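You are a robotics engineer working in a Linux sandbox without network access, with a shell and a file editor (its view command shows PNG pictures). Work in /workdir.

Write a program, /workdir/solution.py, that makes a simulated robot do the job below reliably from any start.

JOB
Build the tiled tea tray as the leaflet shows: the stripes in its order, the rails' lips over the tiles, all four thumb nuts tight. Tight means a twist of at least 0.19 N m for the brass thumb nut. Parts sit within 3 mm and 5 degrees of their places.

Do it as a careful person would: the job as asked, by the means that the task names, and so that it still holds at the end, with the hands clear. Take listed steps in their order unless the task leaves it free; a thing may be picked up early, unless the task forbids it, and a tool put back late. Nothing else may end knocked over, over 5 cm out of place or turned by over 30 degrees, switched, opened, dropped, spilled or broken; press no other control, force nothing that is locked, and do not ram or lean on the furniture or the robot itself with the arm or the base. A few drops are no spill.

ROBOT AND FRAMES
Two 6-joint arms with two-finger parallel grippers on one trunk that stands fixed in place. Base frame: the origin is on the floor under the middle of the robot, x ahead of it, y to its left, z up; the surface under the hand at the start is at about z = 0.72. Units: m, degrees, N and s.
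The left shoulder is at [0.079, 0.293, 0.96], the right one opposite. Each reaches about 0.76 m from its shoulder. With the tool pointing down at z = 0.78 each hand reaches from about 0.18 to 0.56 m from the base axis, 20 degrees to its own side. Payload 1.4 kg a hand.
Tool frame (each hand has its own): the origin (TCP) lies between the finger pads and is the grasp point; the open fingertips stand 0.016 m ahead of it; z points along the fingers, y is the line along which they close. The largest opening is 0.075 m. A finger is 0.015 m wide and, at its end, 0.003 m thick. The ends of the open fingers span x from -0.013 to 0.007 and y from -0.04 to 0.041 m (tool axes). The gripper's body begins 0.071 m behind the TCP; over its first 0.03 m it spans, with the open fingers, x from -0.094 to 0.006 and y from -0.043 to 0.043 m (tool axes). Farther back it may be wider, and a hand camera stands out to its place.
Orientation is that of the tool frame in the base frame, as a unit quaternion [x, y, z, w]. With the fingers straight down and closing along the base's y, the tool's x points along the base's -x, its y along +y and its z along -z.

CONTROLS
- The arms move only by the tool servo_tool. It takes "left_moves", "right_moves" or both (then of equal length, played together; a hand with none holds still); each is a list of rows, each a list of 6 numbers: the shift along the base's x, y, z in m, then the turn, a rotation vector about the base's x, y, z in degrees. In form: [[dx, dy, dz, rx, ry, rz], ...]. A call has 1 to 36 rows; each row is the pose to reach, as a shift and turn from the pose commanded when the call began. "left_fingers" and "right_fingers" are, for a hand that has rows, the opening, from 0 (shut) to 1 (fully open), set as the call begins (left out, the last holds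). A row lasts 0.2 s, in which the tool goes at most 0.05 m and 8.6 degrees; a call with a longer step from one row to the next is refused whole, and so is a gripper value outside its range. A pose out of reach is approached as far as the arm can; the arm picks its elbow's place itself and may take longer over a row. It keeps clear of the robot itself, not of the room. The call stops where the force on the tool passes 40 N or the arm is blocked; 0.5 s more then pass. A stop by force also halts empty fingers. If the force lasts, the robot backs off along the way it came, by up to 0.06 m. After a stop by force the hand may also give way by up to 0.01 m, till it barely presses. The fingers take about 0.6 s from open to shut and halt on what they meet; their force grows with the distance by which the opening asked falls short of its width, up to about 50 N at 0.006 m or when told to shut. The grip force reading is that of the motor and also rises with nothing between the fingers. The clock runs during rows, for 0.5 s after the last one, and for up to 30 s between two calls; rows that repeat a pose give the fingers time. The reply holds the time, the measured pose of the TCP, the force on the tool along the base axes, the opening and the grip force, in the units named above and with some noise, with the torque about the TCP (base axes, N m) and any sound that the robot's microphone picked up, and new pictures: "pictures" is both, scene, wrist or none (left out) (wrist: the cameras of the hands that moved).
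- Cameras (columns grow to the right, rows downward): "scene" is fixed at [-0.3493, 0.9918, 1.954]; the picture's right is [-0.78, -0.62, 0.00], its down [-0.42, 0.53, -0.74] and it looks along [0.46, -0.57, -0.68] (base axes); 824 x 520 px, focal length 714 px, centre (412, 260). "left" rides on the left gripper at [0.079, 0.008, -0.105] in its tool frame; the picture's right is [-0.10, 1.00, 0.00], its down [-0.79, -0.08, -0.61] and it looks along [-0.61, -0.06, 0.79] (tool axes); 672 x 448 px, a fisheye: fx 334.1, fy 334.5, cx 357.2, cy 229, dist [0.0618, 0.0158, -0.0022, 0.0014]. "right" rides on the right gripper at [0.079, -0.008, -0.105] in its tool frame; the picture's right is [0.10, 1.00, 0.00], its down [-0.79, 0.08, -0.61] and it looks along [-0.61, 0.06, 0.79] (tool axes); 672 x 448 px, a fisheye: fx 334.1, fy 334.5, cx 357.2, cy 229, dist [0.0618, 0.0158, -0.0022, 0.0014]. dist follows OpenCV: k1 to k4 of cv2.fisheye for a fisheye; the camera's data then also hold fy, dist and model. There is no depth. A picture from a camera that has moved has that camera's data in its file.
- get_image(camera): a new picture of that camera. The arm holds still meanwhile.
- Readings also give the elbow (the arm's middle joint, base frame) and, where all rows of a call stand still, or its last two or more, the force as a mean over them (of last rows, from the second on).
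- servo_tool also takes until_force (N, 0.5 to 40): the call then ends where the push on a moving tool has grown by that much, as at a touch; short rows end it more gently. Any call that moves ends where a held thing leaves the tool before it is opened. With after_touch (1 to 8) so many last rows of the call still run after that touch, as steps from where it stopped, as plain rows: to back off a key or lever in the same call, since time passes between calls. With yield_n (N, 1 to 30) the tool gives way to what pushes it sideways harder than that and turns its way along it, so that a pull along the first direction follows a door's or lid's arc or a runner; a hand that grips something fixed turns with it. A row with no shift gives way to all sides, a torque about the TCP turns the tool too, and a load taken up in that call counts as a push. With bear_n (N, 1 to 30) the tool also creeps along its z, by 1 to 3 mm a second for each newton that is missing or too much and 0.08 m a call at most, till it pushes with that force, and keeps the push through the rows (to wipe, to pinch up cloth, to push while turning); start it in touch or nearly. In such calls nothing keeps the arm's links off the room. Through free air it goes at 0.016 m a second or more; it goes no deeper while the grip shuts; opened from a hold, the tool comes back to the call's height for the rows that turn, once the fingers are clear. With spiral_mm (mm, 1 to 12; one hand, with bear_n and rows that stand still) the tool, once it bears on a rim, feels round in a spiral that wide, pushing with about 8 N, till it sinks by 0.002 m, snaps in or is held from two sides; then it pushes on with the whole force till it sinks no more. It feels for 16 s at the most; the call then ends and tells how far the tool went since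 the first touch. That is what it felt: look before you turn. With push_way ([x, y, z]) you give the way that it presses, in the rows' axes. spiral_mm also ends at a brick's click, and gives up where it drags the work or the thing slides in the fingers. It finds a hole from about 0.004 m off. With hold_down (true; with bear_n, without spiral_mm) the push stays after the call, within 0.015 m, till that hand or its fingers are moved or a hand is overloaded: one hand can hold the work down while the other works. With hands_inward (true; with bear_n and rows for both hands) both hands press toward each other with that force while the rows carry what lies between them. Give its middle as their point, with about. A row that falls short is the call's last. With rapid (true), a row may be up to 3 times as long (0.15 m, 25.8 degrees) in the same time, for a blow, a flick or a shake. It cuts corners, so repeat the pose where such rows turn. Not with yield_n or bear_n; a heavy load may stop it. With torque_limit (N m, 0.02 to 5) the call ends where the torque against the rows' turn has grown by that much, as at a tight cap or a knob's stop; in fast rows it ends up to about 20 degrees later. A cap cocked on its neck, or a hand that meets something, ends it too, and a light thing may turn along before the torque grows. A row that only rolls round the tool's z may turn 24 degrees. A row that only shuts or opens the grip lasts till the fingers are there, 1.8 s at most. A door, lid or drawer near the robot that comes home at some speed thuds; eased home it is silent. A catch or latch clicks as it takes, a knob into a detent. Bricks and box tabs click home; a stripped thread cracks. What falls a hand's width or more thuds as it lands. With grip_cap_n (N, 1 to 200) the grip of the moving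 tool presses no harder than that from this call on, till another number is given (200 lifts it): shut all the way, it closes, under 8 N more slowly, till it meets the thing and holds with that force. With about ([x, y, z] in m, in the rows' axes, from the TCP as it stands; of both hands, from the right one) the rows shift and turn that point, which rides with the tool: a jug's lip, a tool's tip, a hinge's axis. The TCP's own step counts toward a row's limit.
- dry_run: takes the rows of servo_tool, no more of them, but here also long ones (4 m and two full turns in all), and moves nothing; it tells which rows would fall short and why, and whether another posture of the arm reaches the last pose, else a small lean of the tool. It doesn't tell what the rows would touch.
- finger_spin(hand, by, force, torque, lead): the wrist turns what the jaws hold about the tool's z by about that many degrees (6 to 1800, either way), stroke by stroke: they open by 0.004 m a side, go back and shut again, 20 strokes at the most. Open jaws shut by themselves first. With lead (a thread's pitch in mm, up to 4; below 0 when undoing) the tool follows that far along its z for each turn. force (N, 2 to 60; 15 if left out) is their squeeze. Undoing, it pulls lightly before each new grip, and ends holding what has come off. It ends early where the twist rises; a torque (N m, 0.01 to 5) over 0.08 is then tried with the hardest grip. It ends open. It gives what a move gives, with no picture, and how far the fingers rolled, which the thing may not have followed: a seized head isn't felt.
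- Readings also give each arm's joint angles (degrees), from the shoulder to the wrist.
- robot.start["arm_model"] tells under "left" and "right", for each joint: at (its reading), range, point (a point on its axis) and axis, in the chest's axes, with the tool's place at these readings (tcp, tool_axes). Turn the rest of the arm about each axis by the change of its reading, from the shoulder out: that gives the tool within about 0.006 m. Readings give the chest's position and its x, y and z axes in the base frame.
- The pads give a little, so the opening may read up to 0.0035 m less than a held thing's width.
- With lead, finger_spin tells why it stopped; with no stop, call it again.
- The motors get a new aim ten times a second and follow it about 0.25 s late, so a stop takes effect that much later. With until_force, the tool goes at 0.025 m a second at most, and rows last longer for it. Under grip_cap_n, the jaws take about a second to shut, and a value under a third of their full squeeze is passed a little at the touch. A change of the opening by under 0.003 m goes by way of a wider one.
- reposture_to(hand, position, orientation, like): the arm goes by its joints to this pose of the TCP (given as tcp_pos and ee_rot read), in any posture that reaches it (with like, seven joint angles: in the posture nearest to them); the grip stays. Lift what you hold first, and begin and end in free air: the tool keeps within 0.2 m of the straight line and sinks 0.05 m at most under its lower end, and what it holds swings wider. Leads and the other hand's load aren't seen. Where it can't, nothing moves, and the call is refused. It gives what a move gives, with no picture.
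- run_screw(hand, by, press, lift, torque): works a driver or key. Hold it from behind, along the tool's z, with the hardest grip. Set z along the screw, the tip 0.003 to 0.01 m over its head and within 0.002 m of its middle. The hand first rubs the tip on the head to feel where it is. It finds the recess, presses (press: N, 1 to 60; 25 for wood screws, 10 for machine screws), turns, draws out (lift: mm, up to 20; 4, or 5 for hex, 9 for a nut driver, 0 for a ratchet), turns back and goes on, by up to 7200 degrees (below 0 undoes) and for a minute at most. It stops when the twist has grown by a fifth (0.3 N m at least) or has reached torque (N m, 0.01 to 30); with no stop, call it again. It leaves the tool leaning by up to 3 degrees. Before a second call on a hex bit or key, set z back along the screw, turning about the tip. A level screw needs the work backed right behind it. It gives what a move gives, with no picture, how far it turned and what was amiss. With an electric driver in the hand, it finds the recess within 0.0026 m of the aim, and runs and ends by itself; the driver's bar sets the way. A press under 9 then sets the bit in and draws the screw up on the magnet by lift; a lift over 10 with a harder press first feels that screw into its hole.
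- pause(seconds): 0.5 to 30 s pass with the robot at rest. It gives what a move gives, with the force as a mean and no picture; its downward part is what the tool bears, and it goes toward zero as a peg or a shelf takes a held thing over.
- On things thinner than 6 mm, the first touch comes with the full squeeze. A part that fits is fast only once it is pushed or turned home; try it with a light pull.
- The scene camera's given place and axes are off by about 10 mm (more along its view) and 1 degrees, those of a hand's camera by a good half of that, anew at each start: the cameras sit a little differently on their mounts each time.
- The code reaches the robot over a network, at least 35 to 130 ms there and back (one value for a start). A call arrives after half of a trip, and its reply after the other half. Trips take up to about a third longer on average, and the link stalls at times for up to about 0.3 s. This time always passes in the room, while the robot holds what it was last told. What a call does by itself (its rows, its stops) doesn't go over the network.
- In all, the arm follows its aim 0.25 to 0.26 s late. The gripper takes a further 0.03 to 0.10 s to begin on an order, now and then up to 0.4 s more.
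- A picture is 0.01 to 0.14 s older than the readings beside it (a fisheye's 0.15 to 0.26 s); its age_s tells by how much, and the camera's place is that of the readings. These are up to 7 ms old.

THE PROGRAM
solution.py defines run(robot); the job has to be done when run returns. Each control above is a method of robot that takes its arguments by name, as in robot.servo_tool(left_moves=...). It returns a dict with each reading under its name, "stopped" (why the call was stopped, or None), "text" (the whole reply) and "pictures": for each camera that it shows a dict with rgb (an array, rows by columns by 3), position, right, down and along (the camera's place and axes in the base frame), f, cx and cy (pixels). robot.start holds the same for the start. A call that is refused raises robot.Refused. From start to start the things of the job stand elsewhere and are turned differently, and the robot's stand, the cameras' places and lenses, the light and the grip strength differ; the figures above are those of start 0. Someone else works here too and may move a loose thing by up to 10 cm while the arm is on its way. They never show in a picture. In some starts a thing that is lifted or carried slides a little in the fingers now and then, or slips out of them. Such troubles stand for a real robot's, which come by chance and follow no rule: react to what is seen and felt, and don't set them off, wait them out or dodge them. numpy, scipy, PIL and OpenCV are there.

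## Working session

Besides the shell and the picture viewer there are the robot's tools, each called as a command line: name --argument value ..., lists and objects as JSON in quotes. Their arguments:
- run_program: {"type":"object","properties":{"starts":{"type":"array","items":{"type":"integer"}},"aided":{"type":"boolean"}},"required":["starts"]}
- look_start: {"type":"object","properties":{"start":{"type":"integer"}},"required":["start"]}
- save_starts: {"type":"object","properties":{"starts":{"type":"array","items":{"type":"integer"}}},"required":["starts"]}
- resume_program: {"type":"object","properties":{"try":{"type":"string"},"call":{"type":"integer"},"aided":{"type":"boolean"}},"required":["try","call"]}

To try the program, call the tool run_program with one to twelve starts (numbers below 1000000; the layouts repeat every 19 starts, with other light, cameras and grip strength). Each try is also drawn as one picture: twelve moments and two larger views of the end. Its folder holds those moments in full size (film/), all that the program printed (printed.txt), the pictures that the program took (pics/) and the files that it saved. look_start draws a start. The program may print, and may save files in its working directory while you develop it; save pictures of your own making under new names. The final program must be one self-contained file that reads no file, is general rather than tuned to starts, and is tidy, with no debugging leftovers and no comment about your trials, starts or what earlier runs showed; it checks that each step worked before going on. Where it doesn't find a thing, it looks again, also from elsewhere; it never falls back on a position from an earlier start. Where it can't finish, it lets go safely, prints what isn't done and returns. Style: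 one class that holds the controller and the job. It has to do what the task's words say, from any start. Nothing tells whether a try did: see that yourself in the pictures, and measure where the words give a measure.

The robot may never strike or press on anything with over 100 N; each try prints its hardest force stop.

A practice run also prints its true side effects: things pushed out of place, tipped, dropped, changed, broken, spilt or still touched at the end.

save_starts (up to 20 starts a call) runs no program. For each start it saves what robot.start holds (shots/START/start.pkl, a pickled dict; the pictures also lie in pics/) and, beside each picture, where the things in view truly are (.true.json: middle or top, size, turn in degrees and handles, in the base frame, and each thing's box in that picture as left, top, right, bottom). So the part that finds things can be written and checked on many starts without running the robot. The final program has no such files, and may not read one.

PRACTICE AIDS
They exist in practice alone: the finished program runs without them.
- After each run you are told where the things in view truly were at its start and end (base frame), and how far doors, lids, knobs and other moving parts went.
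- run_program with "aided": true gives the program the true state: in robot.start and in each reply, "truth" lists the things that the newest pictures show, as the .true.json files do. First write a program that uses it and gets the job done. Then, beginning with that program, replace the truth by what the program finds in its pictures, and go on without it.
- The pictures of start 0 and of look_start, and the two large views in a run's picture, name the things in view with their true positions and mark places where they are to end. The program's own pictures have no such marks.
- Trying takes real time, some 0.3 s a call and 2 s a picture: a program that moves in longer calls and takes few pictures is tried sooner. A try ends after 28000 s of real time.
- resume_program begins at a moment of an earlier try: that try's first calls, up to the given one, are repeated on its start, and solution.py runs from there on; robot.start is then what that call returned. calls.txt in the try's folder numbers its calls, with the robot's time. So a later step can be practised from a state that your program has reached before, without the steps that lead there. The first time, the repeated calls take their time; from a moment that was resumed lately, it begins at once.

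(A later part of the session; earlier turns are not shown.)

```bash
cd /workdir; cat src/d_arm.py src/e_search.py
```

```text
# ---------------------------------------------------------------- the arms
# Joints: azimuth, shoulder, elbow, wrist pitch, wrist lean and roll.  All of this takes stacks.

DOWN = np.diag([-1.0, 1.0, -1.0, 1.0])
SHOULDER_OUT, UPPER_ARM, FOREARM, ELBOW_STRAIGHT = 0.020, 0.264, 0.2522, 13.75 * DEG
WRIST, HAND, TCP_ASIDE = 0.0739, 0.1665, 0.0442
JOINT_LOW = np.array([-120, -20, 27, -60, -60, -113]) * DEG
JOINT_HIGH = np.array([120, 105, 155, 82, 60, 113]) * DEG
# Spread of an arm's errors: joint offsets, wrist sag, pose of its foot and of its tool, arm sag.
ARM_ERRORS = np.r_[np.full(6, 3.5 * DEG), 0.5 * DEG, 0.3 * DEG, np.full(3, 0.01), np.full(3, 0.6 * DEG),
                   np.full(3, 0.002), np.full(3, 0.4 * DEG), np.full(2, 0.6 * DEG)]


def about(axis, angle):
    angle = np.asarray(angle, float)
    pose = np.tile(np.eye(4), angle.shape + (1, 1))
    i, j = (axis + 1) % 3, (axis + 2) % 3
    pose[..., i, i] = pose[..., j, j] = np.cos(angle)
    pose[..., j, i], pose[..., i, j] = np.sin(angle), -np.sin(angle)
    return pose


def tool_pose(position, yaw=0.0, tilt=0.0, lean=0.0):
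    """Fingers down; tilt points them away from the camera, lean to one side."""
    return rigid(position) @ about(2, yaw) @ about(0, lean) @ about(1, -tilt) @ DOWN


def forward(joints):
    """The tool's pose in the frame of the arm's foot."""
    azimuth, shoulder, elbow, pitch, lean, roll = np.moveaxis(joints, -1, 0)
    return (about(2, azimuth) @ rigid((SHOULDER_OUT, 0, 0)) @ about(1, shoulder) @ rigid((0, 0, UPPER_ARM))
            @ about(1, elbow - ELBOW_STRAIGHT) @ rigid((0, 0, FOREARM)) @ about(1, pitch + ELBOW_STRAIGHT - np.pi)
            @ rigid((0, 0, -WRIST)) @ about(0, lean) @ about(2, roll) @ rigid((-TCP_ASIDE, 0, -HAND)) @ DOWN)


def backward(pose):
    """The joints for a tool pose.  Out of reach, the elbow goes on past straight."""
    wrist = pose[..., :3, 3] - TCP_ASIDE * pose[..., :3, 0] - HAND * pose[..., :3, 2]
    azimuth = np.arctan2(wrist[..., 1], wrist[..., 0])
    turn = about(2, -azimuth) @ pose @ DOWN
    slant = np.arctan2(turn[..., 0, 2], turn[..., 2, 2])
    out = norm(wrist[..., :2]) + WRIST * np.sin(slant) - SHOULDER_OUT
    up = wrist[..., 2] + WRIST * np.cos(slant)
    cosine = (out ** 2 + up ** 2 - UPPER_ARM ** 2 - FOREARM ** 2) / (2 * UPPER_ARM * FOREARM)
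    bend = np.arccos(np.clip(cosine, -1, 1)) - 3 * np.maximum(cosine - 1, 0)
    shoulder = np.arctan2(out, up) - np.arctan2(FOREARM * np.sin(bend), UPPER_ARM + FOREARM * np.cos(bend))
    elbow = bend + ELBOW_STRAIGHT
    return np.stack([azimuth, shoulder, elbow, slant + np.pi - shoulder - elbow,
                     -np.arcsin(np.clip(turn[..., 1, 2], -1, 1)), np.arctan2(turn[..., 1, 0], turn[..., 1, 1])], -1)


def joint_offsets(errors, joints):
    offsets = np.zeros_like(joints) + errors[:6]
    upper, fore = np.sin(joints[..., 1]), np.sin(joints[..., 1:3].sum(-1) - ELBOW_STRAIGHT)
    hand = np.sin(joints[..., 1:4].sum(-1))
    offsets[..., 1] += errors[20] * (upper + 0.6 * fore + 0.15 * hand - 1)
    offsets[..., 2] += errors[21] * (fore + 0.25 * hand - 1)
    offsets[..., 3] += errors[6] * hand
    offsets[..., 4] -= errors[7] * np.sin(joints[..., 4])
    return offsets


def true_tool(foot, errors, read):
    """Where the tool truly is when it reads like that."""
    joints = backward(inverse(foot) @ read)
    return (foot @ rigid(errors[8:11], errors[11:14]) @ forward(joints + joint_offsets(errors, joints))
            @ rigid(errors[14:17], errors[17:20]))


def joints_for(foot, errors, tool):
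    """The joints, as read and as they truly are, that put the tool there."""
    joints = backward(inverse(foot @ rigid(errors[8:11], errors[11:14])) @ tool
                      @ inverse(rigid(errors[14:17], errors[17:20])))
    return joints - joint_offsets(errors, joints), joints


def joint_room(joints):
    """The least distance of any joint from its limit; negative beyond it."""
    return np.minimum(joints - JOINT_LOW, JOINT_HIGH - joints).min(-1)


def path_between(start, goal, pace):
    """Poses for the rows of a move, in the foot's frame.  The wrist swings round the foot, so that
    the way stays within reach, and a level load stays level."""
    def numbers(pose):
        wrist = pose[:3, 3] - TCP_ASIDE * pose[:3, 0] - HAND * pose[:3, 2]
        azimuth = np.arctan2(wrist[1], wrist[0])
        turn = about(2, -azimuth) @ pose @ DOWN
        return np.array([azimuth, norm(wrist[:2]), pose[2, 3], np.arctan2(-turn[0, 1], turn[1, 1]),
                         np.arctan2(turn[2, 0], turn[2, 2]), np.arcsin(turn[2, 1])])

    def pose_at(share):
        azimuth, radius, height, yaw, tilt, lean = first + share * (last - first)
        pose = tool_pose((0, 0, 0), azimuth + yaw, tilt, lean)
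        pose[:3, 3] = radius * about(2, azimuth)[:3, 0] + TCP_ASIDE * pose[:3, 0] + HAND * pose[:3, 2]
        pose[2, 3] = height
        return forward(np.clip(backward(pose), JOINT_LOW - (0, 0, 8 * DEG, 0, 0, 4 * DEG), JOINT_HIGH + 4 * DEG))

    first, last = numbers(start), numbers(goal)
    rough = [pose_at(share) for share in np.linspace(0, 1, 7)]
    steps = [difference(b, a) for a, b in zip(rough, rough[1:])]
    count = int(np.ceil(6 * max(max(norm(s[:3]) / 0.044, norm(s[3:]) / (7.5 * DEG), 1e-6) for s in steps) / pace))
    return [pose_at((index + 1) / count) for index in range(count)]


# ---------------------------------------------------------------- finding things on the table

PLAN_STEP, CLUTTER_HEIGHT = 0.002, 0.085


def plan_view(views, origin, half, z=TABLE + 0.014, step=PLAN_STEP):
    """The log colours of a level square round the origin's pose, blended from the views."""
    grid = apply(flat_pose(*origin[:2, 3], z, yaw_of(origin)), ground_grid(-np.array(half), half, 0.0, step))
    total, weights = np.zeros(grid.shape, np.float32), np.zeros(grid.shape[:2], np.float32)
    for view in views:
        pixels, sight = project(view, grid), view.pose[:3, 3] - grid
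        weight = sample(view.clear, pixels, True) * (sight[..., 2] / (sight * sight).sum(-1)) ** 4
        total += weight[..., None] * log_colour(balanced(view, sample(view.image, pixels)))
        weights += weight
    return Record(colour=total / np.maximum(weights, 1e-9)[..., None], seen=weights > 0, grid=grid)


def turned(plan, image, angle):
    """The image turned so that the direction at that angle runs along its rows; also a function
    from a place in it to the point on the table."""
    rows, columns = image.shape[:2]
    c, s = np.cos(angle), np.sin(angle)
    size = np.array([abs(c) * rows + abs(s) * columns, abs(s) * rows + abs(c) * columns]).astype(int)
    matrix = np.array([[s, c], [c, -s]])
    matrix = np.c_[matrix, np.array([columns, rows]) / 2 - matrix @ size / 2]
    image = cv2.warpAffine(image, matrix, tuple(size.tolist()), flags=cv2.INTER_LINEAR | cv2.WARP_INVERSE_MAP)
    corner = plan.grid[0, 0]
    axes = np.array([plan.grid[0, 1] - corner, plan.grid[1, 0] - corner])
    return image, lambda row, column: corner + np.stack([column, row, np.ones_like(row)], -1) @ matrix.T @ axes


def peaks_of(score, floor, count):
    rows, columns = np.nonzero((score > floor) & (score >= cv2.dilate(score, np.ones((7, 7)))))
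    order = np.argsort(-score[rows, columns])[:count]
    return rows[order], columns[order]


def find_board(views, origin, half):
    """The board's rough pose, its front toward the robot, or None."""
    step = 0.006
    plan = plan_view(views, origin, half, TABLE + FRAME_TOP, step)
    walnut = np.minimum(1.5 * walnut_in(plan.colour), 1) * plan.seen
    wood = likeness(plan.colour, (0, 0, 0), (0.6, 0.06, 0.12)) * plan.seen
    best, pose = 0.4, None
    for angle in np.arange(0, np.pi, 4 * DEG):
        image, place = turned(plan, np.dstack([walnut, 0.3 * wood - walnut]).astype(np.float32), angle)
        inner, outer = cv2.blur(image, (55, 31)), cv2.blur(image[..., 1], (63, 39))
        score = inner[..., 0] + (outer * 63 * 39 - inner[..., 1] * 55 * 31) / (63 * 39 - 55 * 31)
        if score.max() > best:
            best, middle = score.max(), place(*np.unravel_index(score.argmax(), score.shape))
            pose = flat_pose(*middle[:2], TABLE, angle + yaw_of(origin))
    if pose is not None and pose[:2, 1] @ pose[:2, 3] < 0:
        pose = pose @ about(2, np.pi)
    return pose


def block(kind, pose, boxes):
    return Record(kind=kind, pose=pose, boxes=np.array(boxes))


def find_mats(plan):
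    """The green mats, as things with a pose and a box."""
    green = (likeness(plan.colour, COLOURS['mat'], (0.6, 0.07, 0.12)) > 0.3).astype(np.uint8) * plan.seen
    green = cv2.morphologyEx(green, cv2.MORPH_OPEN, np.ones((2, 2)))
    count, labels = cv2.connectedComponents(cv2.dilate(green, np.ones((19, 19))))
    mats = []
    for label in range(1, count):
        points = plan.grid[(labels == label) & (green > 0)][:, :2]
        if len(points) * PLAN_STEP ** 2 > 0.01:
            middle, size, angle = cv2.minAreaRect(points.astype(np.float32))
            mats.append(block('mat', flat_pose(*middle, TABLE, angle * DEG),
                              [box(size[0] / 2 - MM, size[1] / 2 - MM, 0, MAT_HEIGHT)]))
    return mats


def find_clutter(plan, board, things):
    """Whatever else stands beside or behind the kit, as rows of boxes."""
    bare = likeness(cv2.blur(plan.colour, (3, 3)), (-0.1, 0, -0.03), (0.9, 0.05, 0.055)) > 0.25
    local = apply(inverse(board.pose), plan.grid)
    other = ~bare & plan.seen & (local[..., 1] > -0.07)
    other &= (ground_height(plan.grid.reshape(-1, 3), things, 0.006) == TABLE).reshape(other.shape)
    other = (cv2.blur(other.astype(np.float32), (7, 7)) > 0.5).astype(np.uint8)
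    other = cv2.morphologyEx(other, cv2.MORPH_OPEN, np.ones((19, 19)), borderValue=0)
    count, labels = cv2.connectedComponents(other)
    clutter = []
    for label in range(1, count):
        u, v = local[labels == label][:, :2].T
        bands = np.floor((v - v.min()) / 0.01)
        if len(u) * PLAN_STEP ** 2 > 0.004:
            clutter.append(block('clutter', board.pose, [
                [(u[bands == k].min(), v[bands == k].min(), 0), (u[bands == k].max(), v[bands == k].max(), CLUTTER_HEIGHT)]
                for k in np.unique(bands)]))
    return clutter


def find_strips(plan, shapes):
    """Guesses at where strips of each (length, width) lie, as rows of score, x, y, yaw and colour.
    A strip needs a step of colour along both sides and at both ends."""
    scale = np.float32([1, 4, 2.5])
    image = plan.colour * scale
    heading = np.arctan2(*(plan.grid[1, 0] - plan.grid[0, 0])[1::-1])
    guesses = {shape: [np.zeros((0, 7))] for shape in shapes}
    for angle in np.arange(0, np.pi, 3 * DEG) if shapes else ():
        colour, place = turned(plan, image, angle)
        streaks, bands = cv2.blur(colour, (31, 1))[:, ::2], cv2.blur(colour, (2, 5))[:, ::2]
        sides = ((np.roll(streaks, 1, 0) - np.roll(streaks, -1, 0)) ** 2) @ np.ones(3, np.float32)
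        ends = ((np.roll(bands, 1, 1) - np.roll(bands, -1, 1)) ** 2) @ np.ones(3, np.float32)
        sides, ends = (np.log(0.05 + g / (g + 0.008)) for g in (sides, cv2.dilate(ends, np.ones((1, 2)))))
        for length, width in shapes:
            end, piece = round(length / 4 / PLAN_STEP), round((length / 2 - 0.035) / 2 / PLAN_STEP)
            low, high = int(width / 2 / PLAN_STEP), round(width / PLAN_STEP) - int(width / 2 / PLAN_STEP)
            loose = (sides + cv2.dilate(sides, np.ones((3, 1)))) / 2
            pair = np.roll(loose, low, 0) + np.roll(loose, -high, 0)
            score = pair + sum(np.roll(term, way * shift, 1)
                               for term, shift in ((pair, piece), (ends, end)) for way in (-1, 1))
            rows, columns = peaks_of(score, -6.5, 60)
            spots = np.clip(columns[:, None] + np.linspace(-piece, piece, 5).astype(int), 0, score.shape[1] - 1)
            inside = np.median(streaks[rows[:, None], spots], 1) / scale
            guesses[length, width].append(np.c_[score[rows, columns], place(rows, 2 * columns)[:, :2],
                                                np.full(len(rows), heading + angle), inside])
    return {shape: np.vstack(rows) for shape, rows in guesses.items()}


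def find_discs(plan):
    """Places, best first, where a brass patch of a nut's size lies."""
    brass = likeness(plan.colour, COLOURS['brass'], (0.9, 0.3, 0.45)) * np.clip(-plan.colour[..., 2] / 0.4, 0, 1)
    brass = (brass * plan.seen).astype(np.float32)
    score = cv2.GaussianBlur(brass, (0, 0), 3) - cv2.GaussianBlur(brass, (0, 0), 9)
    return plan.grid[peaks_of(score, 0.12, 30)][:, :2]


def ground_height(points, things, margin=0.0):
    """The height of what lies under each point; the things count as wider by the margin."""
    heights = np.full(len(points), TABLE)
    if not len(points):
        return heights
    middle = points[:, :2].mean(0)
    radius = norm(points[:, :2] - middle).max() + 2 * margin
    for thing in things:
        if norm(thing.pose[:2, 3] - middle) > radius + norm(np.abs(thing.boxes).max((0, 1))):
            continue
        local = apply(inverse(thing.pose), points)
        for low, high in thing.boxes:
            over = ((local[:, :2] > low[:2] - margin) & (local[:, :2] < high[:2] + margin)).all(1)
            if over.any():
                local[:, 2] = high[2]
                heights = np.where(over, np.maximum(heights, apply(thing.pose, local)[:, 2]), heights)
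    return heights


def resting_pose(part, x, y, yaw, things, margin=0.0):
    """How the part lies there: on the two places that carry it, on both sides of its middle."""
    pose = flat_pose(x, y, TABLE, yaw)
    if part.kind == 'nut':
        return flat_pose(x, y, ground_height(pose[None, :3, 3], things, margin)[0], yaw)
    along = np.linspace(-0.49, 0.49, 40) * part.size[0]
    spots = np.vstack([np.c_[along, np.full(40, side * part.size[1]), 0 * along] for side in (-0.3, 0.3)])
    heights = ground_height(apply(pose, spots), things, margin).reshape(2, 40).max(0)
    slopes = (heights[20:] - heights[:20, None]) / (along[20:] - along[:20, None])
    middles = heights[20:] - slopes * along[20:]
    pair = np.unravel_index(middles.argmax(), middles.shape)
    return flat_pose(x, y, middles[pair], yaw) @ about(1, -np.arctan(slopes[pair]))


def settle_part(part, things):
    """Takes the scatter out of a part's height and tilt, if it lies level on the things."""
    rest = resting_pose(part, *part.pose[:2, 3], yaw_of(part.pose), things, -0.002)
    step = difference(rest, part.pose)
    if rest[2, 2] > 0.9999 and abs(step[2]) < 0.003 and norm(step[3:]) < max(3 * DEG, 0.003 / part.size[0]):
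        part.pose = rest


def part_freedom(part):
    """How a part may differ from its pose; one that lies level stays so."""
    if part.kind == 'nut' and part.place is not None:
        return freedom_of(0.3, 0.3, 1.5, 0, 0, 0)
    play, tilted = part.play, part.pose[2, 2] < 1 - 1e-9
    turn = 0 if part.kind == 'nut' else 0.06 * play / part.size[0]
    return freedom_of(play, play, 0.5 * tilted, 0.6 * tilted, 0.3 * tilted, turn, axes=part.pose)


def top_colours(views, part, others):
    """Log colours of the part's top, one row for each spot and view."""
    spots = ground_grid(-0.4 * part.size, 0.41 * part.size, part.size[2], 0.006)[:, :3].reshape(-1, 3)
    spots, rows = apply(part.pose, spots), [np.zeros((0, 3))]
    for view in views:
        pixels = project(view, spots)
        shown = (sample(view.clear, pixels, True) > 0) & ~hidden(spots, view.pose[:3, 3], [part, *others])
        rows.append(log_colour(balanced(view, sample(view.image, pixels)))[shown])
    return np.vstack(rows)


def colour_name(colours, names):
    """The name that fits the colours best.  Glare only adds blue, so the yellower spots count."""
    if not len(colours):
        return None
    typical = np.r_[np.median(colours[:, :2], 0), np.percentile(colours[:, 2], 25)]
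    return max(names, key=lambda name: likeness(typical, COLOURS[name], (0.6, 0.09, 0.14)))


def clearness(views, part, others):
    """From 0 to 1: how clearly the part shows in the views where it is thought to lie."""
    groups = support(views, part, others)
    if 0 not in groups or groups[0][1] < 8:
        return 0.0
    if part.kind == 'nut':
        return groups[0][0]
    ends = [share for group, (share, count) in groups.items() if group > 0 and count >= 3]
    return float(np.sqrt(groups[0][0] * np.mean(ends or [0.3])))


def shift_to_edges(views, part, others, freedom, reach, pivot=None):
    edges = [edge for edge in (measure(view, part, others, reach) for view in views) if edge]
    if edges:
        pivot = part.pose[:3, 3] if pivot is None else pivot
        part.pose = nudged(part.pose, search_step(edges, pivot, freedom, reach), pivot)


def fit_loose(views, part, under, others, spread=4.0, reach=9):
    """Fits a part that lies about where its pose says, on those things.  Returns how clearly it shows."""
    def rest(margin):
        return resting_pose(part, *part.pose[:2, 3], yaw_of(part.pose), under, margin)

    def fit(pose, spread, tilt=0.0):
        part.pose, turn = pose, 0 if part.kind == 'nut' else 0.07 * spread / part.size[0]
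        for share in (1.0, 0.3)[:1 + (tilt > 0)]:
            shift_to_edges(views, part, others, share * freedom_of(
                spread, spread * 0.7, 0.4 + tilt / 3, tilt, tilt, turn, axes=pose), reach)
        if part.kind != 'nut':
            shift_to_edges(views, part, others, freedom_of(2 * spread, 0, 0, 0, 0, 0, axes=part.pose), 2 * reach)
        freedom = freedom_of(2, 2, 0.5 + tilt / 4, 1.5 + tilt / 3, 0.4 + tilt / 3, turn > 0, axes=part.pose)
        polish(views, [part], [movable(part, freedom)], others, (1.5, 1.1))
        return clearness(views, part, others) - 0.06 * (tilt > 0), part.pose

    tries = [fit(part.pose, spread)]
    if part.kind == 'rail' and part.place is None:
        tries.append(fit(part.pose @ flat_pose(0, 0.005, 0, np.pi), spread / 2))
    rests = [rest(margin) for margin in (0.005, -0.005)]
    if not np.allclose(*rests, atol=0.003) or abs(rests[0][2, 3] - part.pose[2, 3]) > 0.001:
        tries += [fit(pose, spread / 2) for pose in rests]
    if part.kind == 'nut' and np.ptp([rest(margin)[2, 3] for margin in (-0.012, 0.014)]) > 0.002:
        tries += [fit(pose, spread / 2, 12.0) for pose in rests]
    merit, part.pose = max(tries, key=lambda attempt: attempt[0])
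    return merit


def best_views(views, point, count=4):
    """The views that show the point best."""
    def merit(view):
        around = point + np.array([(0.04, 0, 0), (-0.04, 0, 0), (0, 0.04, 0), (0, -0.04, 0), (0, 0, 0)])
        sight = view.pose[:3, 3] - point
        return sample(view.clear, project(view, around), True).mean() ** 2 * sight[2] / (sight @ sight)

    return [view for view in sorted(views, key=merit, reverse=True)[:count] if merit(view) > 0]


def overlap(part, other):
    """The share of the part's middle line that lies within the other part."""
    line = np.linspace(-0.45, 0.45, 15)[:, None] * (part.size[0], 0, 0) + (0, 0, part.size[2] / 2)
    local = apply(inverse(other.pose) @ part.pose, line) - (0, 0, other.size[2] / 2)
    return (np.abs(local) < other.size / 2 + (0, 0.002, 0.001)).all(1).mean()


def guess_places(plan, wanted, known):
    """For each wanted (kind, colour), the likeliest places apart from the known parts: (name, x, y, yaw)."""
    sizes = {name: tuple(make_part(*name).size[:2]) for name in sorted(set(wanted), key=KIT.index)}
    strips = find_strips(plan, {size for name, size in sizes.items() if name[0] != 'nut'})
    guesses = []
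    for name, size in sizes.items():
        if name[0] == 'nut':
            places = np.array([(x, y, 0) for x, y in find_discs(plan)]).reshape(-1, 3)
        else:
            spread = (0.6, 0.25, 0.5) if name[0] == 'bar' else (0.6, 0.08, 0.17)
            like = likeness(strips[size][:, 4:], COLOURS[name[1] or 'walnut'], spread)
            order = np.argsort(-strips[size][:, 0] - np.log(like + 1e-9))
            places = strips[size][order[like[order] > 0.1], 1:4]
        loose = [part for part in known if part.kind != 'board' and part.place is None]
        places = places[ground_height(places * (1, 1, 0), loose) == TABLE]
        for rank in range(5 + 2 * wanted.count(name) + 6 * (len(sizes) < 3)):
            if len(places):
                guesses.append((rank, name, *places[0]))
                step = places - places[0]
                places = places[(norm(step[:, :2]) > 0.015) | (np.abs(wrap(step[:, 2], np.pi)) > 12 * DEG)]
    return [guess[1:] for guess in sorted(guesses, key=lambda guess: guess[0])]


def fit_guess(views, name, x, y, yaw, known, mats):
    """The part of that shape that lies about there, with the colour that it shows, or None."""
    part, views = make_part(*name), best_views(views, np.array([x, y, TABLE + 0.01]))
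    part.pose = resting_pose(part, x, y, yaw, mats + known) @ rigid((0, -0.0025 * (part.kind == 'rail'), 0))
    merit = fit_loose(views, part, mats + known, known)
    if merit < 0.4:
        return None
    own = {'tile': [colour for colour in WIDTHS if WIDTHS[colour] == part.size[1]], 'nut': ['brass']}
    own = own.get(part.kind, ['walnut'])
    colour = colour_name(top_colours(views, part, known), own + ['mat', 'walnut', 'beige'])
    if colour not in own:
        return None
    part = make_part(part.kind, colour if part.kind == 'tile' else None, part.pose)
    part.merit = merit
    return part


def find_parts(views, plan, wanted, known, mats):
    """Finds as many as it can of the wanted (kind, colour) pairs, apart from the known parts."""
    found = []
    for name, x, y, yaw in guess_places(plan, wanted, known):
        sure = [part for part in found if part.merit > 0.6]
        guess = make_part(*name)
        guess.pose = resting_pose(guess, x, y, yaw, mats + known)
        if (sum((part.kind, part.colour) == name for part in sure) < wanted.count(name) + (name[0] == 'bar')
                and all(overlap(guess, part) < 0.3 or part.size[0] < guess.size[0] for part in sure)):
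            found += filter(None, [fit_guess(views, name, x, y, yaw, known, mats)])
    chosen, wanted = [], list(wanted)
    for part in sorted(found, key=lambda part: -part.merit - 0.5 * (part.kind == 'rail')):
        if (part.kind, part.colour) in wanted and all(overlap(part, other) < 0.3 for other in chosen + known):
            wanted.remove((part.kind, part.colour))
            chosen.append(part)
    return chosen


def align_views(views, board, parts):
    """Fits the views and the parts to one another.  Returns each view's information matrix."""
    freedom = freedom_of(5, 5, 5, 1, 1, 1)
    free = [movable(view, freedom) for view in views]
    for view in views:
        edges = [edge for edge in (measure(view, part, [], 9) for part in (board, *parts)) if edge]
        if edges:
            pivot = np.vstack([edge.points for edge in edges]).mean(0)
            view.pose = nudged(view.pose, -search_step(edges, pivot, freedom_of(3, 3, 2, 0.4, 0.4, 0.4), 9), pivot)
    free += [movable(part, freedom_of(4, 4, 0.4, 0.5, 0.3, 1.5, axes=part.pose)) for part in parts]
    information, scale = polish(views, [board, *parts], free, widths=(3, 2, 1.3)), np.linalg.inv(freedom)
    return [scale.T @ information[k:k + 6, k:k + 6] @ scale for k in range(0, 6 * len(views), 6)]


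def find_moved(views, board, load):
    """The motion of a board that has been moved with its load, or None."""
    shape, origin, best = tuple(board.size[:2]), board.pose, (0.45, None)
    guesses = find_strips(plan_view(views, origin, (0.3, 0.24), TABLE + FRAME_TOP), [shape])[shape]
    for _, x, y, yaw in guesses[np.argsort(-guesses[:, 0])[:12], :4]:
        motion = flat_pose(x, y, TABLE, yaw_of(origin) + wrap(yaw - yaw_of(origin), np.pi)) @ inverse(origin)
        view = Record(**dict(vars(views[0]), pose=inverse(motion) @ views[0].pose))
        share = register(view, load, load, freedom_of(6, 6, 1, 0.2, 0.2, 2), origin[:3, 3], 14) or 0.0
        if share > best[0]:
            moved = views[0].pose @ inverse(view.pose) @ origin
            best = share, flat_pose(*moved[:2, 3], TABLE, yaw_of(moved)) @ inverse(origin)
    return best[1]


def seated_freedom(part):
    return freedom_of(1.5, 1, 1, 1 if part.kind == 'tile' else 0.3, 0.14 / part.size[0], 0.5, axes=part.pose)


def fit_seated(views, part, others):
    """Fits a part that should lie flat but may ride on something with a side or an end.
    Returns how clearly it shows."""
    start, tries = part.pose, []
    lifts = [(0, 0, 0)] + [(0, way, 0.004) for way in (-1, 1)] + [(1, way, 0.009) for way in (-1, 1) if part.kind == 'tile']
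    for axis, way, lift in lifts:
        low = -way * part.size[axis] / 2 * np.eye(3)[axis]
        turn = np.cross(-unit(low), UP) * np.arcsin(lift / part.size[axis])
        part.pose = start @ nudged(np.eye(4), np.r_[0, 0, 0, turn], low)
        shift_to_edges(views, part, others, seated_freedom(part) * (1.5 if lift else 0.7), 9)
        polish(views, [part], [movable(part, seated_freedom(part))], others, (1.5, 1.1))
        tries.append((clearness(views, part, others) - 0.03 * (lift > 0), part.pose))
        if tries[0][0] > 0.7:
            break
    merit, part.pose = max(tries, key=lambda attempt: attempt[0])
    return merit


def highest_side(part):
    """The middle of that lower edge of the part which lies highest."""
    middles = apply(part.pose, np.array([(1, 0, 0), (-1, 0, 0), (0, 1, 0), (0, -1, 0)]) * part.size / 2)
    return middles[middles[:, 2].argmax()]
```

```bash
cd /workdir; cat src/e_touch.py src/f_controller.py
```

```text
# ---------------------------------------------------------------- grips
# A grip is the tool's pose in the part's frame.

GRIP_DEPTH = {'tile': 0.0042, 'rail': 0.0055, 'bar': 0.006, 'nut': 0.008}
HOVER, PLAY = 0.026, 0.0055


def grip_width(part):
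    return part.size[1] + 0.005 * (part.kind == 'rail')


def symmetries(part):
    """The turns after which the part looks the same."""
    return about(2, np.linspace(0, 2 * np.pi, {'rail': 1, 'nut': 24}.get(part.kind, 2), endpoint=False))


def grips_on(part):
    """Ways to hold a part: their poses and costs, and whether they are square enough to fit it with."""
    reach, best = {'tile': (0.06, -0.02), 'rail': (0.125, -0.105), 'bar': (0.06, -0.025), 'nut': (0, 0)}[part.kind]
    skews = {'tile': (0, -14, 14, -28, 28), 'rail': (0, 180)}.get(part.kind, (0,))
    width, poses, costs, square = grip_width(part), [], [], []
    for tilt, lean, skew in itertools.product((0, 8, 16, 24, 32), (0, -7, 7, -14, 14), skews):
        slope = width * abs(np.sin(lean * DEG))
        if slope < 0.0045:
            pose = tool_pose((0, 0, 0), skew * DEG, tilt * DEG, lean * DEG)
            straight = lean == 0 and skew % 180 == 0
            depth = GRIP_DEPTH[part.kind] if straight else min(part.size[2] - 0.002, 0.008)
            height = part.size[2] - depth + 0.003 * np.sin(tilt * DEG) + slope / 2 + PLAY * abs(np.sin(lean * DEG))
            for offset in np.arange(-reach, reach + MM, 0.01):
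                tip = (offset * np.sign(np.cos(skew * DEG)), (width - part.size[1]) / 2, height)
                pose[:3, 3] = tip - TIP * pose[:3, 2]
                poses.append(pose.copy())
                costs.append(((offset - best) / 0.04) ** 2 + (tilt / 20) ** 2
                             + abs(lean) / 6 + abs(wrap(skew, 180)) / 7)
                square.append(straight and tilt <= 24)
    return Record(poses=np.array(poses), costs=np.array(costs), square=np.array(square))


def hand_points(gap):
    """Points on the hand's lower faces, in the tool's frame: of the fingertips, and of the rest."""
    z = np.r_[TIP:0.003:-0.003, 0.0:-0.066:-0.005]
    thickness, back = np.interp(z, FINGER_Z, FINGER_THICKNESS), np.interp(z, FINGER_Z, FINGER_BACK)
    front = np.full_like(z, FINGER_FRONT)
    fingers = np.vstack([np.c_[x, side * (gap / 2 + y), z] for side in (-1, 1) for x, y in (
        (front, thickness), (back, 0 * z + MM), ((front + back) / 2, thickness * 0.6))])
    body = ground_grid((-0.094, -0.05), (0.01, 0.051), -0.068, 0.0125).reshape(-1, 3)
    camera = ground_grid((0.03, -0.02), (0.111, 0.021), -0.088, 0.02).reshape(-1, 3)
    return fingers[fingers[:, 2] > 0.002], np.vstack([fingers[fingers[:, 2] <= 0.002], body, camera])


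def hand_clear(tools, gap, things):
    """For a stack of tool poses: whether the hand stays clear of the things and the table."""
    clear = np.ones(len(tools), bool)
    for points, beside, above in zip(hand_points(gap), (0.0012, 0.004), (0.0004, 0.003)):
        if clear.any():
            world = (points @ tools[clear, :3, :3].transpose(0, 2, 1) + tools[clear, None, :3, 3]).reshape(-1, 3)
            low = world[:, 2] < TABLE + CLUTTER_HEIGHT + above
            free = ~low
            free[low] = world[low, 2] > ground_height(world[low], things, beside) + above
            clear[clear] = free.reshape(-1, len(points)).all(1)
    return clear


def footprint(part, margin=0.0):
    """Points all over the underside of a part, in its frame."""
    half = np.array([part.size[0], grip_width(part)]) / 2 + margin
    xs, ys = (np.linspace(-h, h, int(h / 0.002) + 2) for h in half)
    return np.stack(np.broadcast_arrays(xs[:, None], ys + (grip_width(part) - part.size[1]) / 2, 0.0), -1).reshape(-1, 3)


def level_spot(part, x, y, yaw, things):
    """The pose in which the part would lie level there, with room round it, or None."""
    pose = flat_pose(x, y, 0, yaw)
    spots = footprint(part, 0.009)
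    heights = ground_height(apply(pose, spots), things)
    pose[2, 3] = heights.max()
    carried = spots[heights > pose[2, 3] - 0.001, :2]
    needed = np.minimum(part.size[:2] * (0.25, 0.4) + 0.004, 0.06) if part.kind != 'nut' else part.size[:2] / 2
    if (carried.max(0) > needed).all() and (carried.min(0) < -needed).all() and len(carried) > 0.4 * len(spots):
        return pose
    return None


def push_poses(part, point, way, tip_height):
    """Tool poses, with their costs, in which the shut fingers touch the part's side at that point,
    ready to push it that way."""
    options = list(itertools.product(np.arange(0, 360, 15), (0, 12, 24, 34), (0, -15, 15, -30, 30, -45, 45)))
    heading = np.arctan2(way[1], way[0])
    poses = np.array([tool_pose((0, 0, 0), heading + yaw * DEG, tilt * DEG, lean * DEG) for yaw, tilt, lean in options])
    fingers = np.vstack(hand_points(0.0))
    fingers = fingers[fingers[:, 2] > -0.03] @ poses[:, :3, :3].transpose(0, 2, 1)
    poses[:, 2, 3] = tip_height - fingers[..., 2].min(1)
    below = fingers[..., 2] + poses[:, None, 2, 3] < point[2] + 0.001
    foremost = fingers[np.arange(len(poses)), np.where(below, fingers @ way, -1).argmax(1)]
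    middle = (fingers * below[..., None]).sum(1) / below.sum(1)[:, None]
    poses[:, :2, 3] = (point - middle - ((foremost - middle) @ way)[:, None] * way)[:, :2]
    yaw, tilt, lean = np.array(options).T
    return poses, (tilt / 20) ** 2 + (lean / 20) ** 2 + np.abs(np.sin(2 * yaw * DEG)) + 2 * np.maximum(np.cos(yaw * DEG), 0)


def nut_grip(yaw, tilt):
    """A grip on a nut that stands on its stud."""
    pose = tool_pose((0, 0, 0), yaw, tilt)
    pose[:3, 3] = (NUT_HEIGHT - GRIP_DEPTH['nut'] + 0.003 * np.sin(tilt)) * UP - TIP * pose[:3, 2]
    return pose


def longest_run(flags):
    """The slice of the longest stretch of true flags."""
    ends = np.flatnonzero(np.diff(np.r_[0, flags, 0])).reshape(-1, 2)
    return slice(*max(ends, key=np.ptp, default=(0, 0)))


def chances(part, offsets, blur):
    """How likely each of the part's holes goes over its stud, at offsets of (along, across, turn)."""
    across = offsets[..., 1:2] + offsets[..., 2:] * HOLES[part.kind]
    return 1 / (1 + np.exp(np.minimum((np.hypot(offsets[..., :1], across) - CATCH[part.kind]) / blur, 30)))


def possible_errors(grip):
    """Samples of how a held part may truly lie off from where pictures put it: along, across, turn."""
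    random = np.random.default_rng(0)
    errors = random.normal(size=(1500, 3)) * (0.7 * MM, 0.55 * MM, 0.25 * DEG) * random.choice((1, 1, 1, 2), (1500, 1))
    errors[:, 1] -= errors[:, 2] * grip[0, 3]
    errors[0] = 0
    return errors

ATTEMPTS, MOST_STROKES = 5, 45


class TrayBuilder:
    """The controller of both arms, and the job.  A step that goes wrong raises RuntimeError."""

    def __init__(self, robot):
        self.robot, self.arms, self.workers = robot, {}, []
        self.board, self.parts, self.mats, self.clutter, self.lost = None, [], [], [], None
        for side, way in zip(SIDES, (1, -1)):
            picture = robot.start['pictures'][side]
            arm = Record(side=side, way=way, foot=rigid((0.06, 0.3 * way, robot.start['chest position'][2])),
                         errors=np.zeros(len(ARM_ERRORS)), fix=np.eye(4), sure_fix=np.eye(4),
                         wood=wood_colour(picture), held=None, grip=None, parked=False)
            self.take_readings(arm, robot.start)
            arm.command, arm.mount = arm.read, inverse(arm.read) @ camera_pose(picture)
            self.arms[side] = arm

    # ------------------------------------------------------------ moving

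    def take_readings(self, arm, reply):
        arm.read = quaternion_pose(reply[f'{arm.side}_tcp_pos'], reply[f'{arm.side}_ee_rot'])
        arm.gap, arm.force = reply[f'{arm.side}_finger_gap'], np.array(reply[f'{arm.side}_force'])

    def tool(self, arm):
        """Where the tool truly is."""
        return arm.fix @ true_tool(arm.foot, arm.errors, arm.read)

    def reading_for(self, arm, tool):
        return arm.foot @ forward(joints_for(arm.foot, arm.errors, inverse(arm.fix) @ tool)[0])

    def room(self, arm, tools):
        """How far the joints stay from their limits at these tool poses."""
        return np.minimum(*map(joint_room, joints_for(arm.foot, arm.errors, tools)))

    def servo(self, arm, commands, gap=None, picture=False, may_stop=False, **options):
        """Plays commanded poses, in as many calls as they need."""
        if gap is not None:
            options[f'{arm.side}_fingers'] = float(np.clip(gap / 0.075, 0, 1))
        while commands:
            steps = [difference(pose, arm.command) for pose in commands[:36]]
            count = next((i for i, step in enumerate(steps) if norm(step[3:]) > 172 * DEG), len(steps))
            options[f'{arm.side}_moves'] = [(step / np.repeat([1, DEG], 3)).tolist() for step in steps[:count]]
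            if picture and count == len(commands):
                options['pictures'] = 'wrist'
            reply = self.robot.servo_tool(**options)
            self.take_readings(arm, reply)
            arm.command, commands = commands[count - 1], commands[count:]
            if reply['stopped'] or 'out of reach' in reply['text']:
                arm.command = arm.read
            if arm.held:
                arm.held.pose = self.tool(arm) @ arm.grip
            dbg_servo(self, arm, reply)  #dbg
            if reply['stopped']:
                if may_stop:
                    break
                raise RuntimeError(f'the {arm.side} hand was stopped')
        return reply

    def move(self, arm, *goals, pace=1.0, rest=1, **options):
        """Takes the tool through true poses, resting so many rows at the last."""
        commands, to_foot = [arm.command], inverse(arm.foot)
        for goal in goals:
            if self.room(arm, inverse(arm.fix) @ goal) < -6 * DEG:
                raise RuntimeError(f'a place is out of the {arm.side} hand\'s reach')
            rows = path_between(to_foot @ commands[-1], to_foot @ self.reading_for(arm, goal), pace)
            commands += [arm.foot @ row for row in rows + rows[-1:]]
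        arm.parked = arm.parked and not goals
        commands = commands[1:-1] + commands[-1:] * rest
        return self.servo(arm, commands, **options)

    def correct(self, arm, goal, **options):
        """Adds to the command most of what the tool still lacks of the goal, against the joints' friction."""
        step = 0.8 * difference(goal, self.tool(arm))
        step /= max(1, norm(step[:3]) / 0.02, norm(step[3:]) / (4 * DEG))
        return self.servo(arm, [nudged(arm.command, step)] * 2, **options)

    def safe_height(self, arm):
        """The height of the TCP at which the hand and its load pass over everything."""
        tops = [apply(thing.pose, thing.boxes[:, 1])[:, 2].max() for thing in self.things() if thing is not arm.held]
        return max(tops, default=TABLE + 0.1) + TIP + (0.028 if arm.held else 0.02)

    def lifted(self, arm, pose, height):
        """The pose raised to that height, and drawn in as far as the arm needs for it."""
        pose = raised(pose, max(height - pose[2, 3], 0))
        inward = unit(np.r_[arm.foot[:2, 3] - pose[:2, 3], 0])
        options = np.array([rigid(inward * distance) @ pose for distance in np.arange(0, 0.15, 0.005)])
        return options[np.argmax(self.room(arm, options) > -2 * DEG)]

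    def travel(self, arm, goal, **options):
        """Goes up, across and down to the goal, with the other arm out of the way."""
        for other in self.arms.values():
            if other is not arm:
                self.park(other)
        here, height = self.tool(arm), self.safe_height(arm)
        if norm(difference(goal, here)[:2]) > 0.08:
            arm.fix = np.eye(4)
            here = self.tool(arm)
        return self.move(arm, self.lifted(arm, here, height), self.lifted(arm, goal, height), goal, **options)

    def park(self, arm):
        if not arm.parked:
            azimuth, height = arm.way * 42 * DEG, TABLE + 0.23
            place = arm.foot[:3, 3] + 0.27 * about(2, azimuth)[:3, 0]
            here = self.tool(arm)
            self.move(arm, self.lifted(arm, here, self.safe_height(arm)),
                      tool_pose((*(arm.foot[:2, 3] + (0.27, 0)), height), 0, 10 * DEG),
                      tool_pose((*place[:2], height), azimuth, 10 * DEG))
            arm.parked = True

    def distance(self, arm, pose):
        return norm(pose[:2, 3] - arm.foot[:2, 3])

    def things(self):
        return [self.board, *self.parts] if self.board else []

    # ------------------------------------------------------------ surveying

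    def viewpoint(self, arm, target, yaw, tilt, distance):
        """A tool pose from which the camera sees the target, turned by yaw from the arm's heading."""
        outward = unit(np.r_[target[:2] - arm.foot[:2, 3], 0])
        for back in np.r_[np.arange(0, 0.3, 0.01), -np.arange(0, 0.3, 0.01)]:
            pose = tool_pose((0, 0, 0), np.arctan2(outward[1], outward[0]) + yaw, tilt)
            sight = pose[:3, :3] @ (-np.sin(17 * DEG), 0, np.cos(17 * DEG))
            pose[:3, 3] = target - distance * sight - pose[:3, :3] @ arm.mount[:3, 3] - back * outward
            pose[2, 3] = max(pose[2, 3], self.safe_height(arm) + 0.02)
            if self.room(arm, pose) > (3 if arm.errors.any() else 9) * DEG and norm(pose[:2, 3] - arm.foot[:2, 3]) > 0.17:
                return pose
        return None

    def view_of(self, arm, reply):
        tool = self.tool(arm)
        view = make_view(reply['pictures'][arm.side], tool @ arm.mount, arm.wood)
        mask_hand(view, tool, arm.gap)
        return view

    def sight_board(self):
        """Finds the board roughly: in the first pictures, else in new ones from other places."""
        pictures = self.robot.start['pictures']
        views = [make_view(pictures['scene'], camera_pose(pictures['scene']), wood_colour(pictures['scene']))]
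        views += [self.view_of(arm, self.robot.start) for arm in self.arms.values()]
        for side, y in (('right', -0.1), ('left', 0.1), ('right', -0.4), ('left', 0.4), (None, None)):
            pose = find_board(views, flat_pose(0.42, 0, 0, 0), (0.33, 0.75))
            if pose is not None:
                self.board = make_part('board', pose=pose)
                return
            if side:
                arm = self.arms[side]
                goal = self.viewpoint(arm, np.array([0.42, y, TABLE]), 0, 10 * DEG, 0.34)
                views = [self.view_of(arm, self.travel(arm, goal, rest=3, picture=True))]
        raise RuntimeError('the board is not to be seen')

    def photograph(self, arm, targets, gap):
        """Pictures of (place on the board's plane, yaw, tilt, distance), each with its readings."""
        shots = []
        for place, yaw, tilt, distance in targets:
            goal = self.viewpoint(arm, apply(self.board.pose, (*place, 0)), yaw * DEG, tilt * DEG, distance)
            if goal is not None:
                reply = self.travel(arm, goal, rest=3, gap=gap, picture=True)
                shots.append(Record(arm=arm, read=arm.read, gap=arm.gap, weight=None,
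                                    picture=reply['pictures'][arm.side]))
        return shots

    def develop(self, shot):
        arm = shot.arm
        tool = true_tool(arm.foot, arm.errors, shot.read)
        view = make_view(shot.picture, tool @ arm.mount, arm.wood)
        mask_hand(view, tool, shot.gap)
        return view

    def calibrate(self, arm, sightings):
        """Measures where the arm's camera sits and how its readings err, on pictures of the board."""
        shots = self.photograph(arm, [((0, 0), arm.way * yaw, tilt, distance) for yaw, tilt, distance in (
            (0, 10, 0.34), (50, 15, 0.31), (90, 8, 0.28), (20, 32, 0.31), (-10, 3, 0.25), (-45, 12, 0.29),
            (-85, 25, 0.29))], 0.075)
        arm.wood = np.median([wood_colour(shot.picture) for shot in shots], 0)
        mean = dict(shots[0].picture, rgb=np.mean([shot.picture['rgb'] for shot in shots], 0, np.float32))
        arm.mount, share = fit_mount(make_view(mean, arm.mount, arm.wood), np.mean([shot.gap for shot in shots]))
        dbg('mount', arm.side, share)  #dbg
        for spread in (1.0, 0.3, 1.5):
            self.sight(shots, sightings, spread)
        return sum(shot.weight is not None for shot in shots) >= 4 and share > 0.5

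    def sight(self, shots, sightings, spread):
        """Adds those shots to the sightings in which the board can be made out."""
        for shot in shots:
            if shot.weight is None:
                view = self.develop(shot)
                weight, clear = lock_on_board(view, self.board, spread * freedom_of(25, 25, 25, 4, 4, 4))
                dbg('lock', shot.arm.side, clear)  #dbg
                if clear > 0.6:
                    shot.on_board, shot.weight = inverse(self.board.pose) @ view.pose, weight
                    sightings.append(shot)
                    self.fit_errors(sightings)

    def fit_errors(self, sightings):
        """Fits both arms' errors and the board's place to the cameras' poses as seen on the board."""
        size, origin = len(ARM_ERRORS), self.board.pose
        scatter = np.diag(np.repeat([0.6 * MM, 0.15 * DEG], 3) ** 2)

        def board_at(x):
            return nudged(origin, np.r_[x[-3:-1], 0, 0, 0, x[-1]])

        def misfit(x, shot):
            errors = x[:size] if shot.arm.side == 'left' else x[size:-3]
            return difference(board_at(x) @ shot.on_board, true_tool(shot.arm.foot, errors, shot.read) @ shot.arm.mount)

        x = np.r_[self.arms['left'].errors, self.arms['right'].errors, 0, 0, 0]
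        spread = np.r_[ARM_ERRORS, ARM_ERRORS, 0.05, 0.05, 0.2]
        for shot in sightings:
            if len(sightings) < 4 or not hasattr(shot, 'slopes'):
                base = misfit(x, shot)
                shot.slopes = np.array([base - misfit(x + step, shot) for step in 1e-5 * np.eye(len(x))]).T / 1e-5
        for _ in range(3):
            information, pull = np.diag(spread ** -2), -x / spread ** 2
            for shot in sightings:
                weight, off = np.linalg.inv(np.linalg.inv(shot.weight) + scatter), misfit(x, shot)
                weight /= np.sqrt(1 + off @ weight @ off / 25)
                information += shot.slopes.T @ weight @ shot.slopes
                pull += shot.slopes.T @ weight @ off
            x = x + np.linalg.solve(information, pull)
        self.arms['left'].errors, self.arms['right'].errors, self.board.pose = x[:size], x[size:-3], board_at(x)
        dbg_fit(np.array([misfit(x, shot) for shot in sightings]))  #dbg

    def survey(self):
        """Calibrates the arms on the board, then finds the mats and the kit's parts around it."""
        self.sight_board()
        self.workers = [arm for arm in self.arms.values() if self.distance(arm, self.board.pose) < 0.68]
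        sightings, shots = [], []
        for arm in reversed(self.workers):
            if not self.calibrate(arm, sightings) and not self.calibrate(arm, sightings):
                raise RuntimeError(f'the {arm.side} camera does not make out the board')
            for side in (-arm.way,) if len(self.workers) > 1 else (1, -1):
                shots += self.photograph(arm, [((side * u, v), side * yaw, 12, 0.29) for u, v, yaw in (
                    (0.10, 0.22, -25), (0.30, 0.20, 30), (0.40, 0.08, -30), (0.36, -0.06, 20), (0.27, -0.08, -20),
                    (0.22, -0.02, 50))], 0)
        dbg_save(self, 'shots', sightings, shots)  #dbg
        self.take_stock(sightings, shots)

    def take_stock(self, sightings, shots):
        """Finds the mats and the parts in the survey's pictures.  The first finds serve to align the
        views, doubtful parts are then found anew, and the calibration is refined."""
        board, everything = self.board, sightings + shots
        self.sight(shots, sightings, 0.3)
        views = [self.develop(shot) for shot in everything]
        for shot, view in zip(everything, views):
            if shot.weight is not None:
                view.pose = board.pose @ shot.on_board
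        for index in range(3):
            plan = plan_view(views, board.pose @ rigid((0, 0.11, 0)), (0.64, 0.31))
            self.mats = find_mats(plan)
            self.parts = [part for part in self.parts
                          if clearness(best_views(views, part.pose[:3, 3]), part, []) > 0.68]
            self.parts += find_parts(views, plan, self.missing(), self.things(), self.mats)
            if index < 2:
                weights = align_views(views, board, self.parts)
            dbg('stock', len(self.parts), 'missing', self.missing())  #dbg
        self.clutter, to_board = find_clutter(plan, board, self.things() + self.mats), inverse(board.pose)
        for shot, view, weight in zip(everything, views, weights):
            shot.on_board, shot.weight = to_board @ view.pose, weight
        self.fit_errors(everything)
        for thing in self.parts + self.mats + self.clutter:
            thing.pose = board.pose @ to_board @ thing.pose
        for part in self.parts:
            settle_part(part, self.others(part))
        return views, plan  #dbg

    def missing(self):
        names = list(KIT)
        for part in self.parts:
            names.remove((part.kind, part.colour))
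        return names
```

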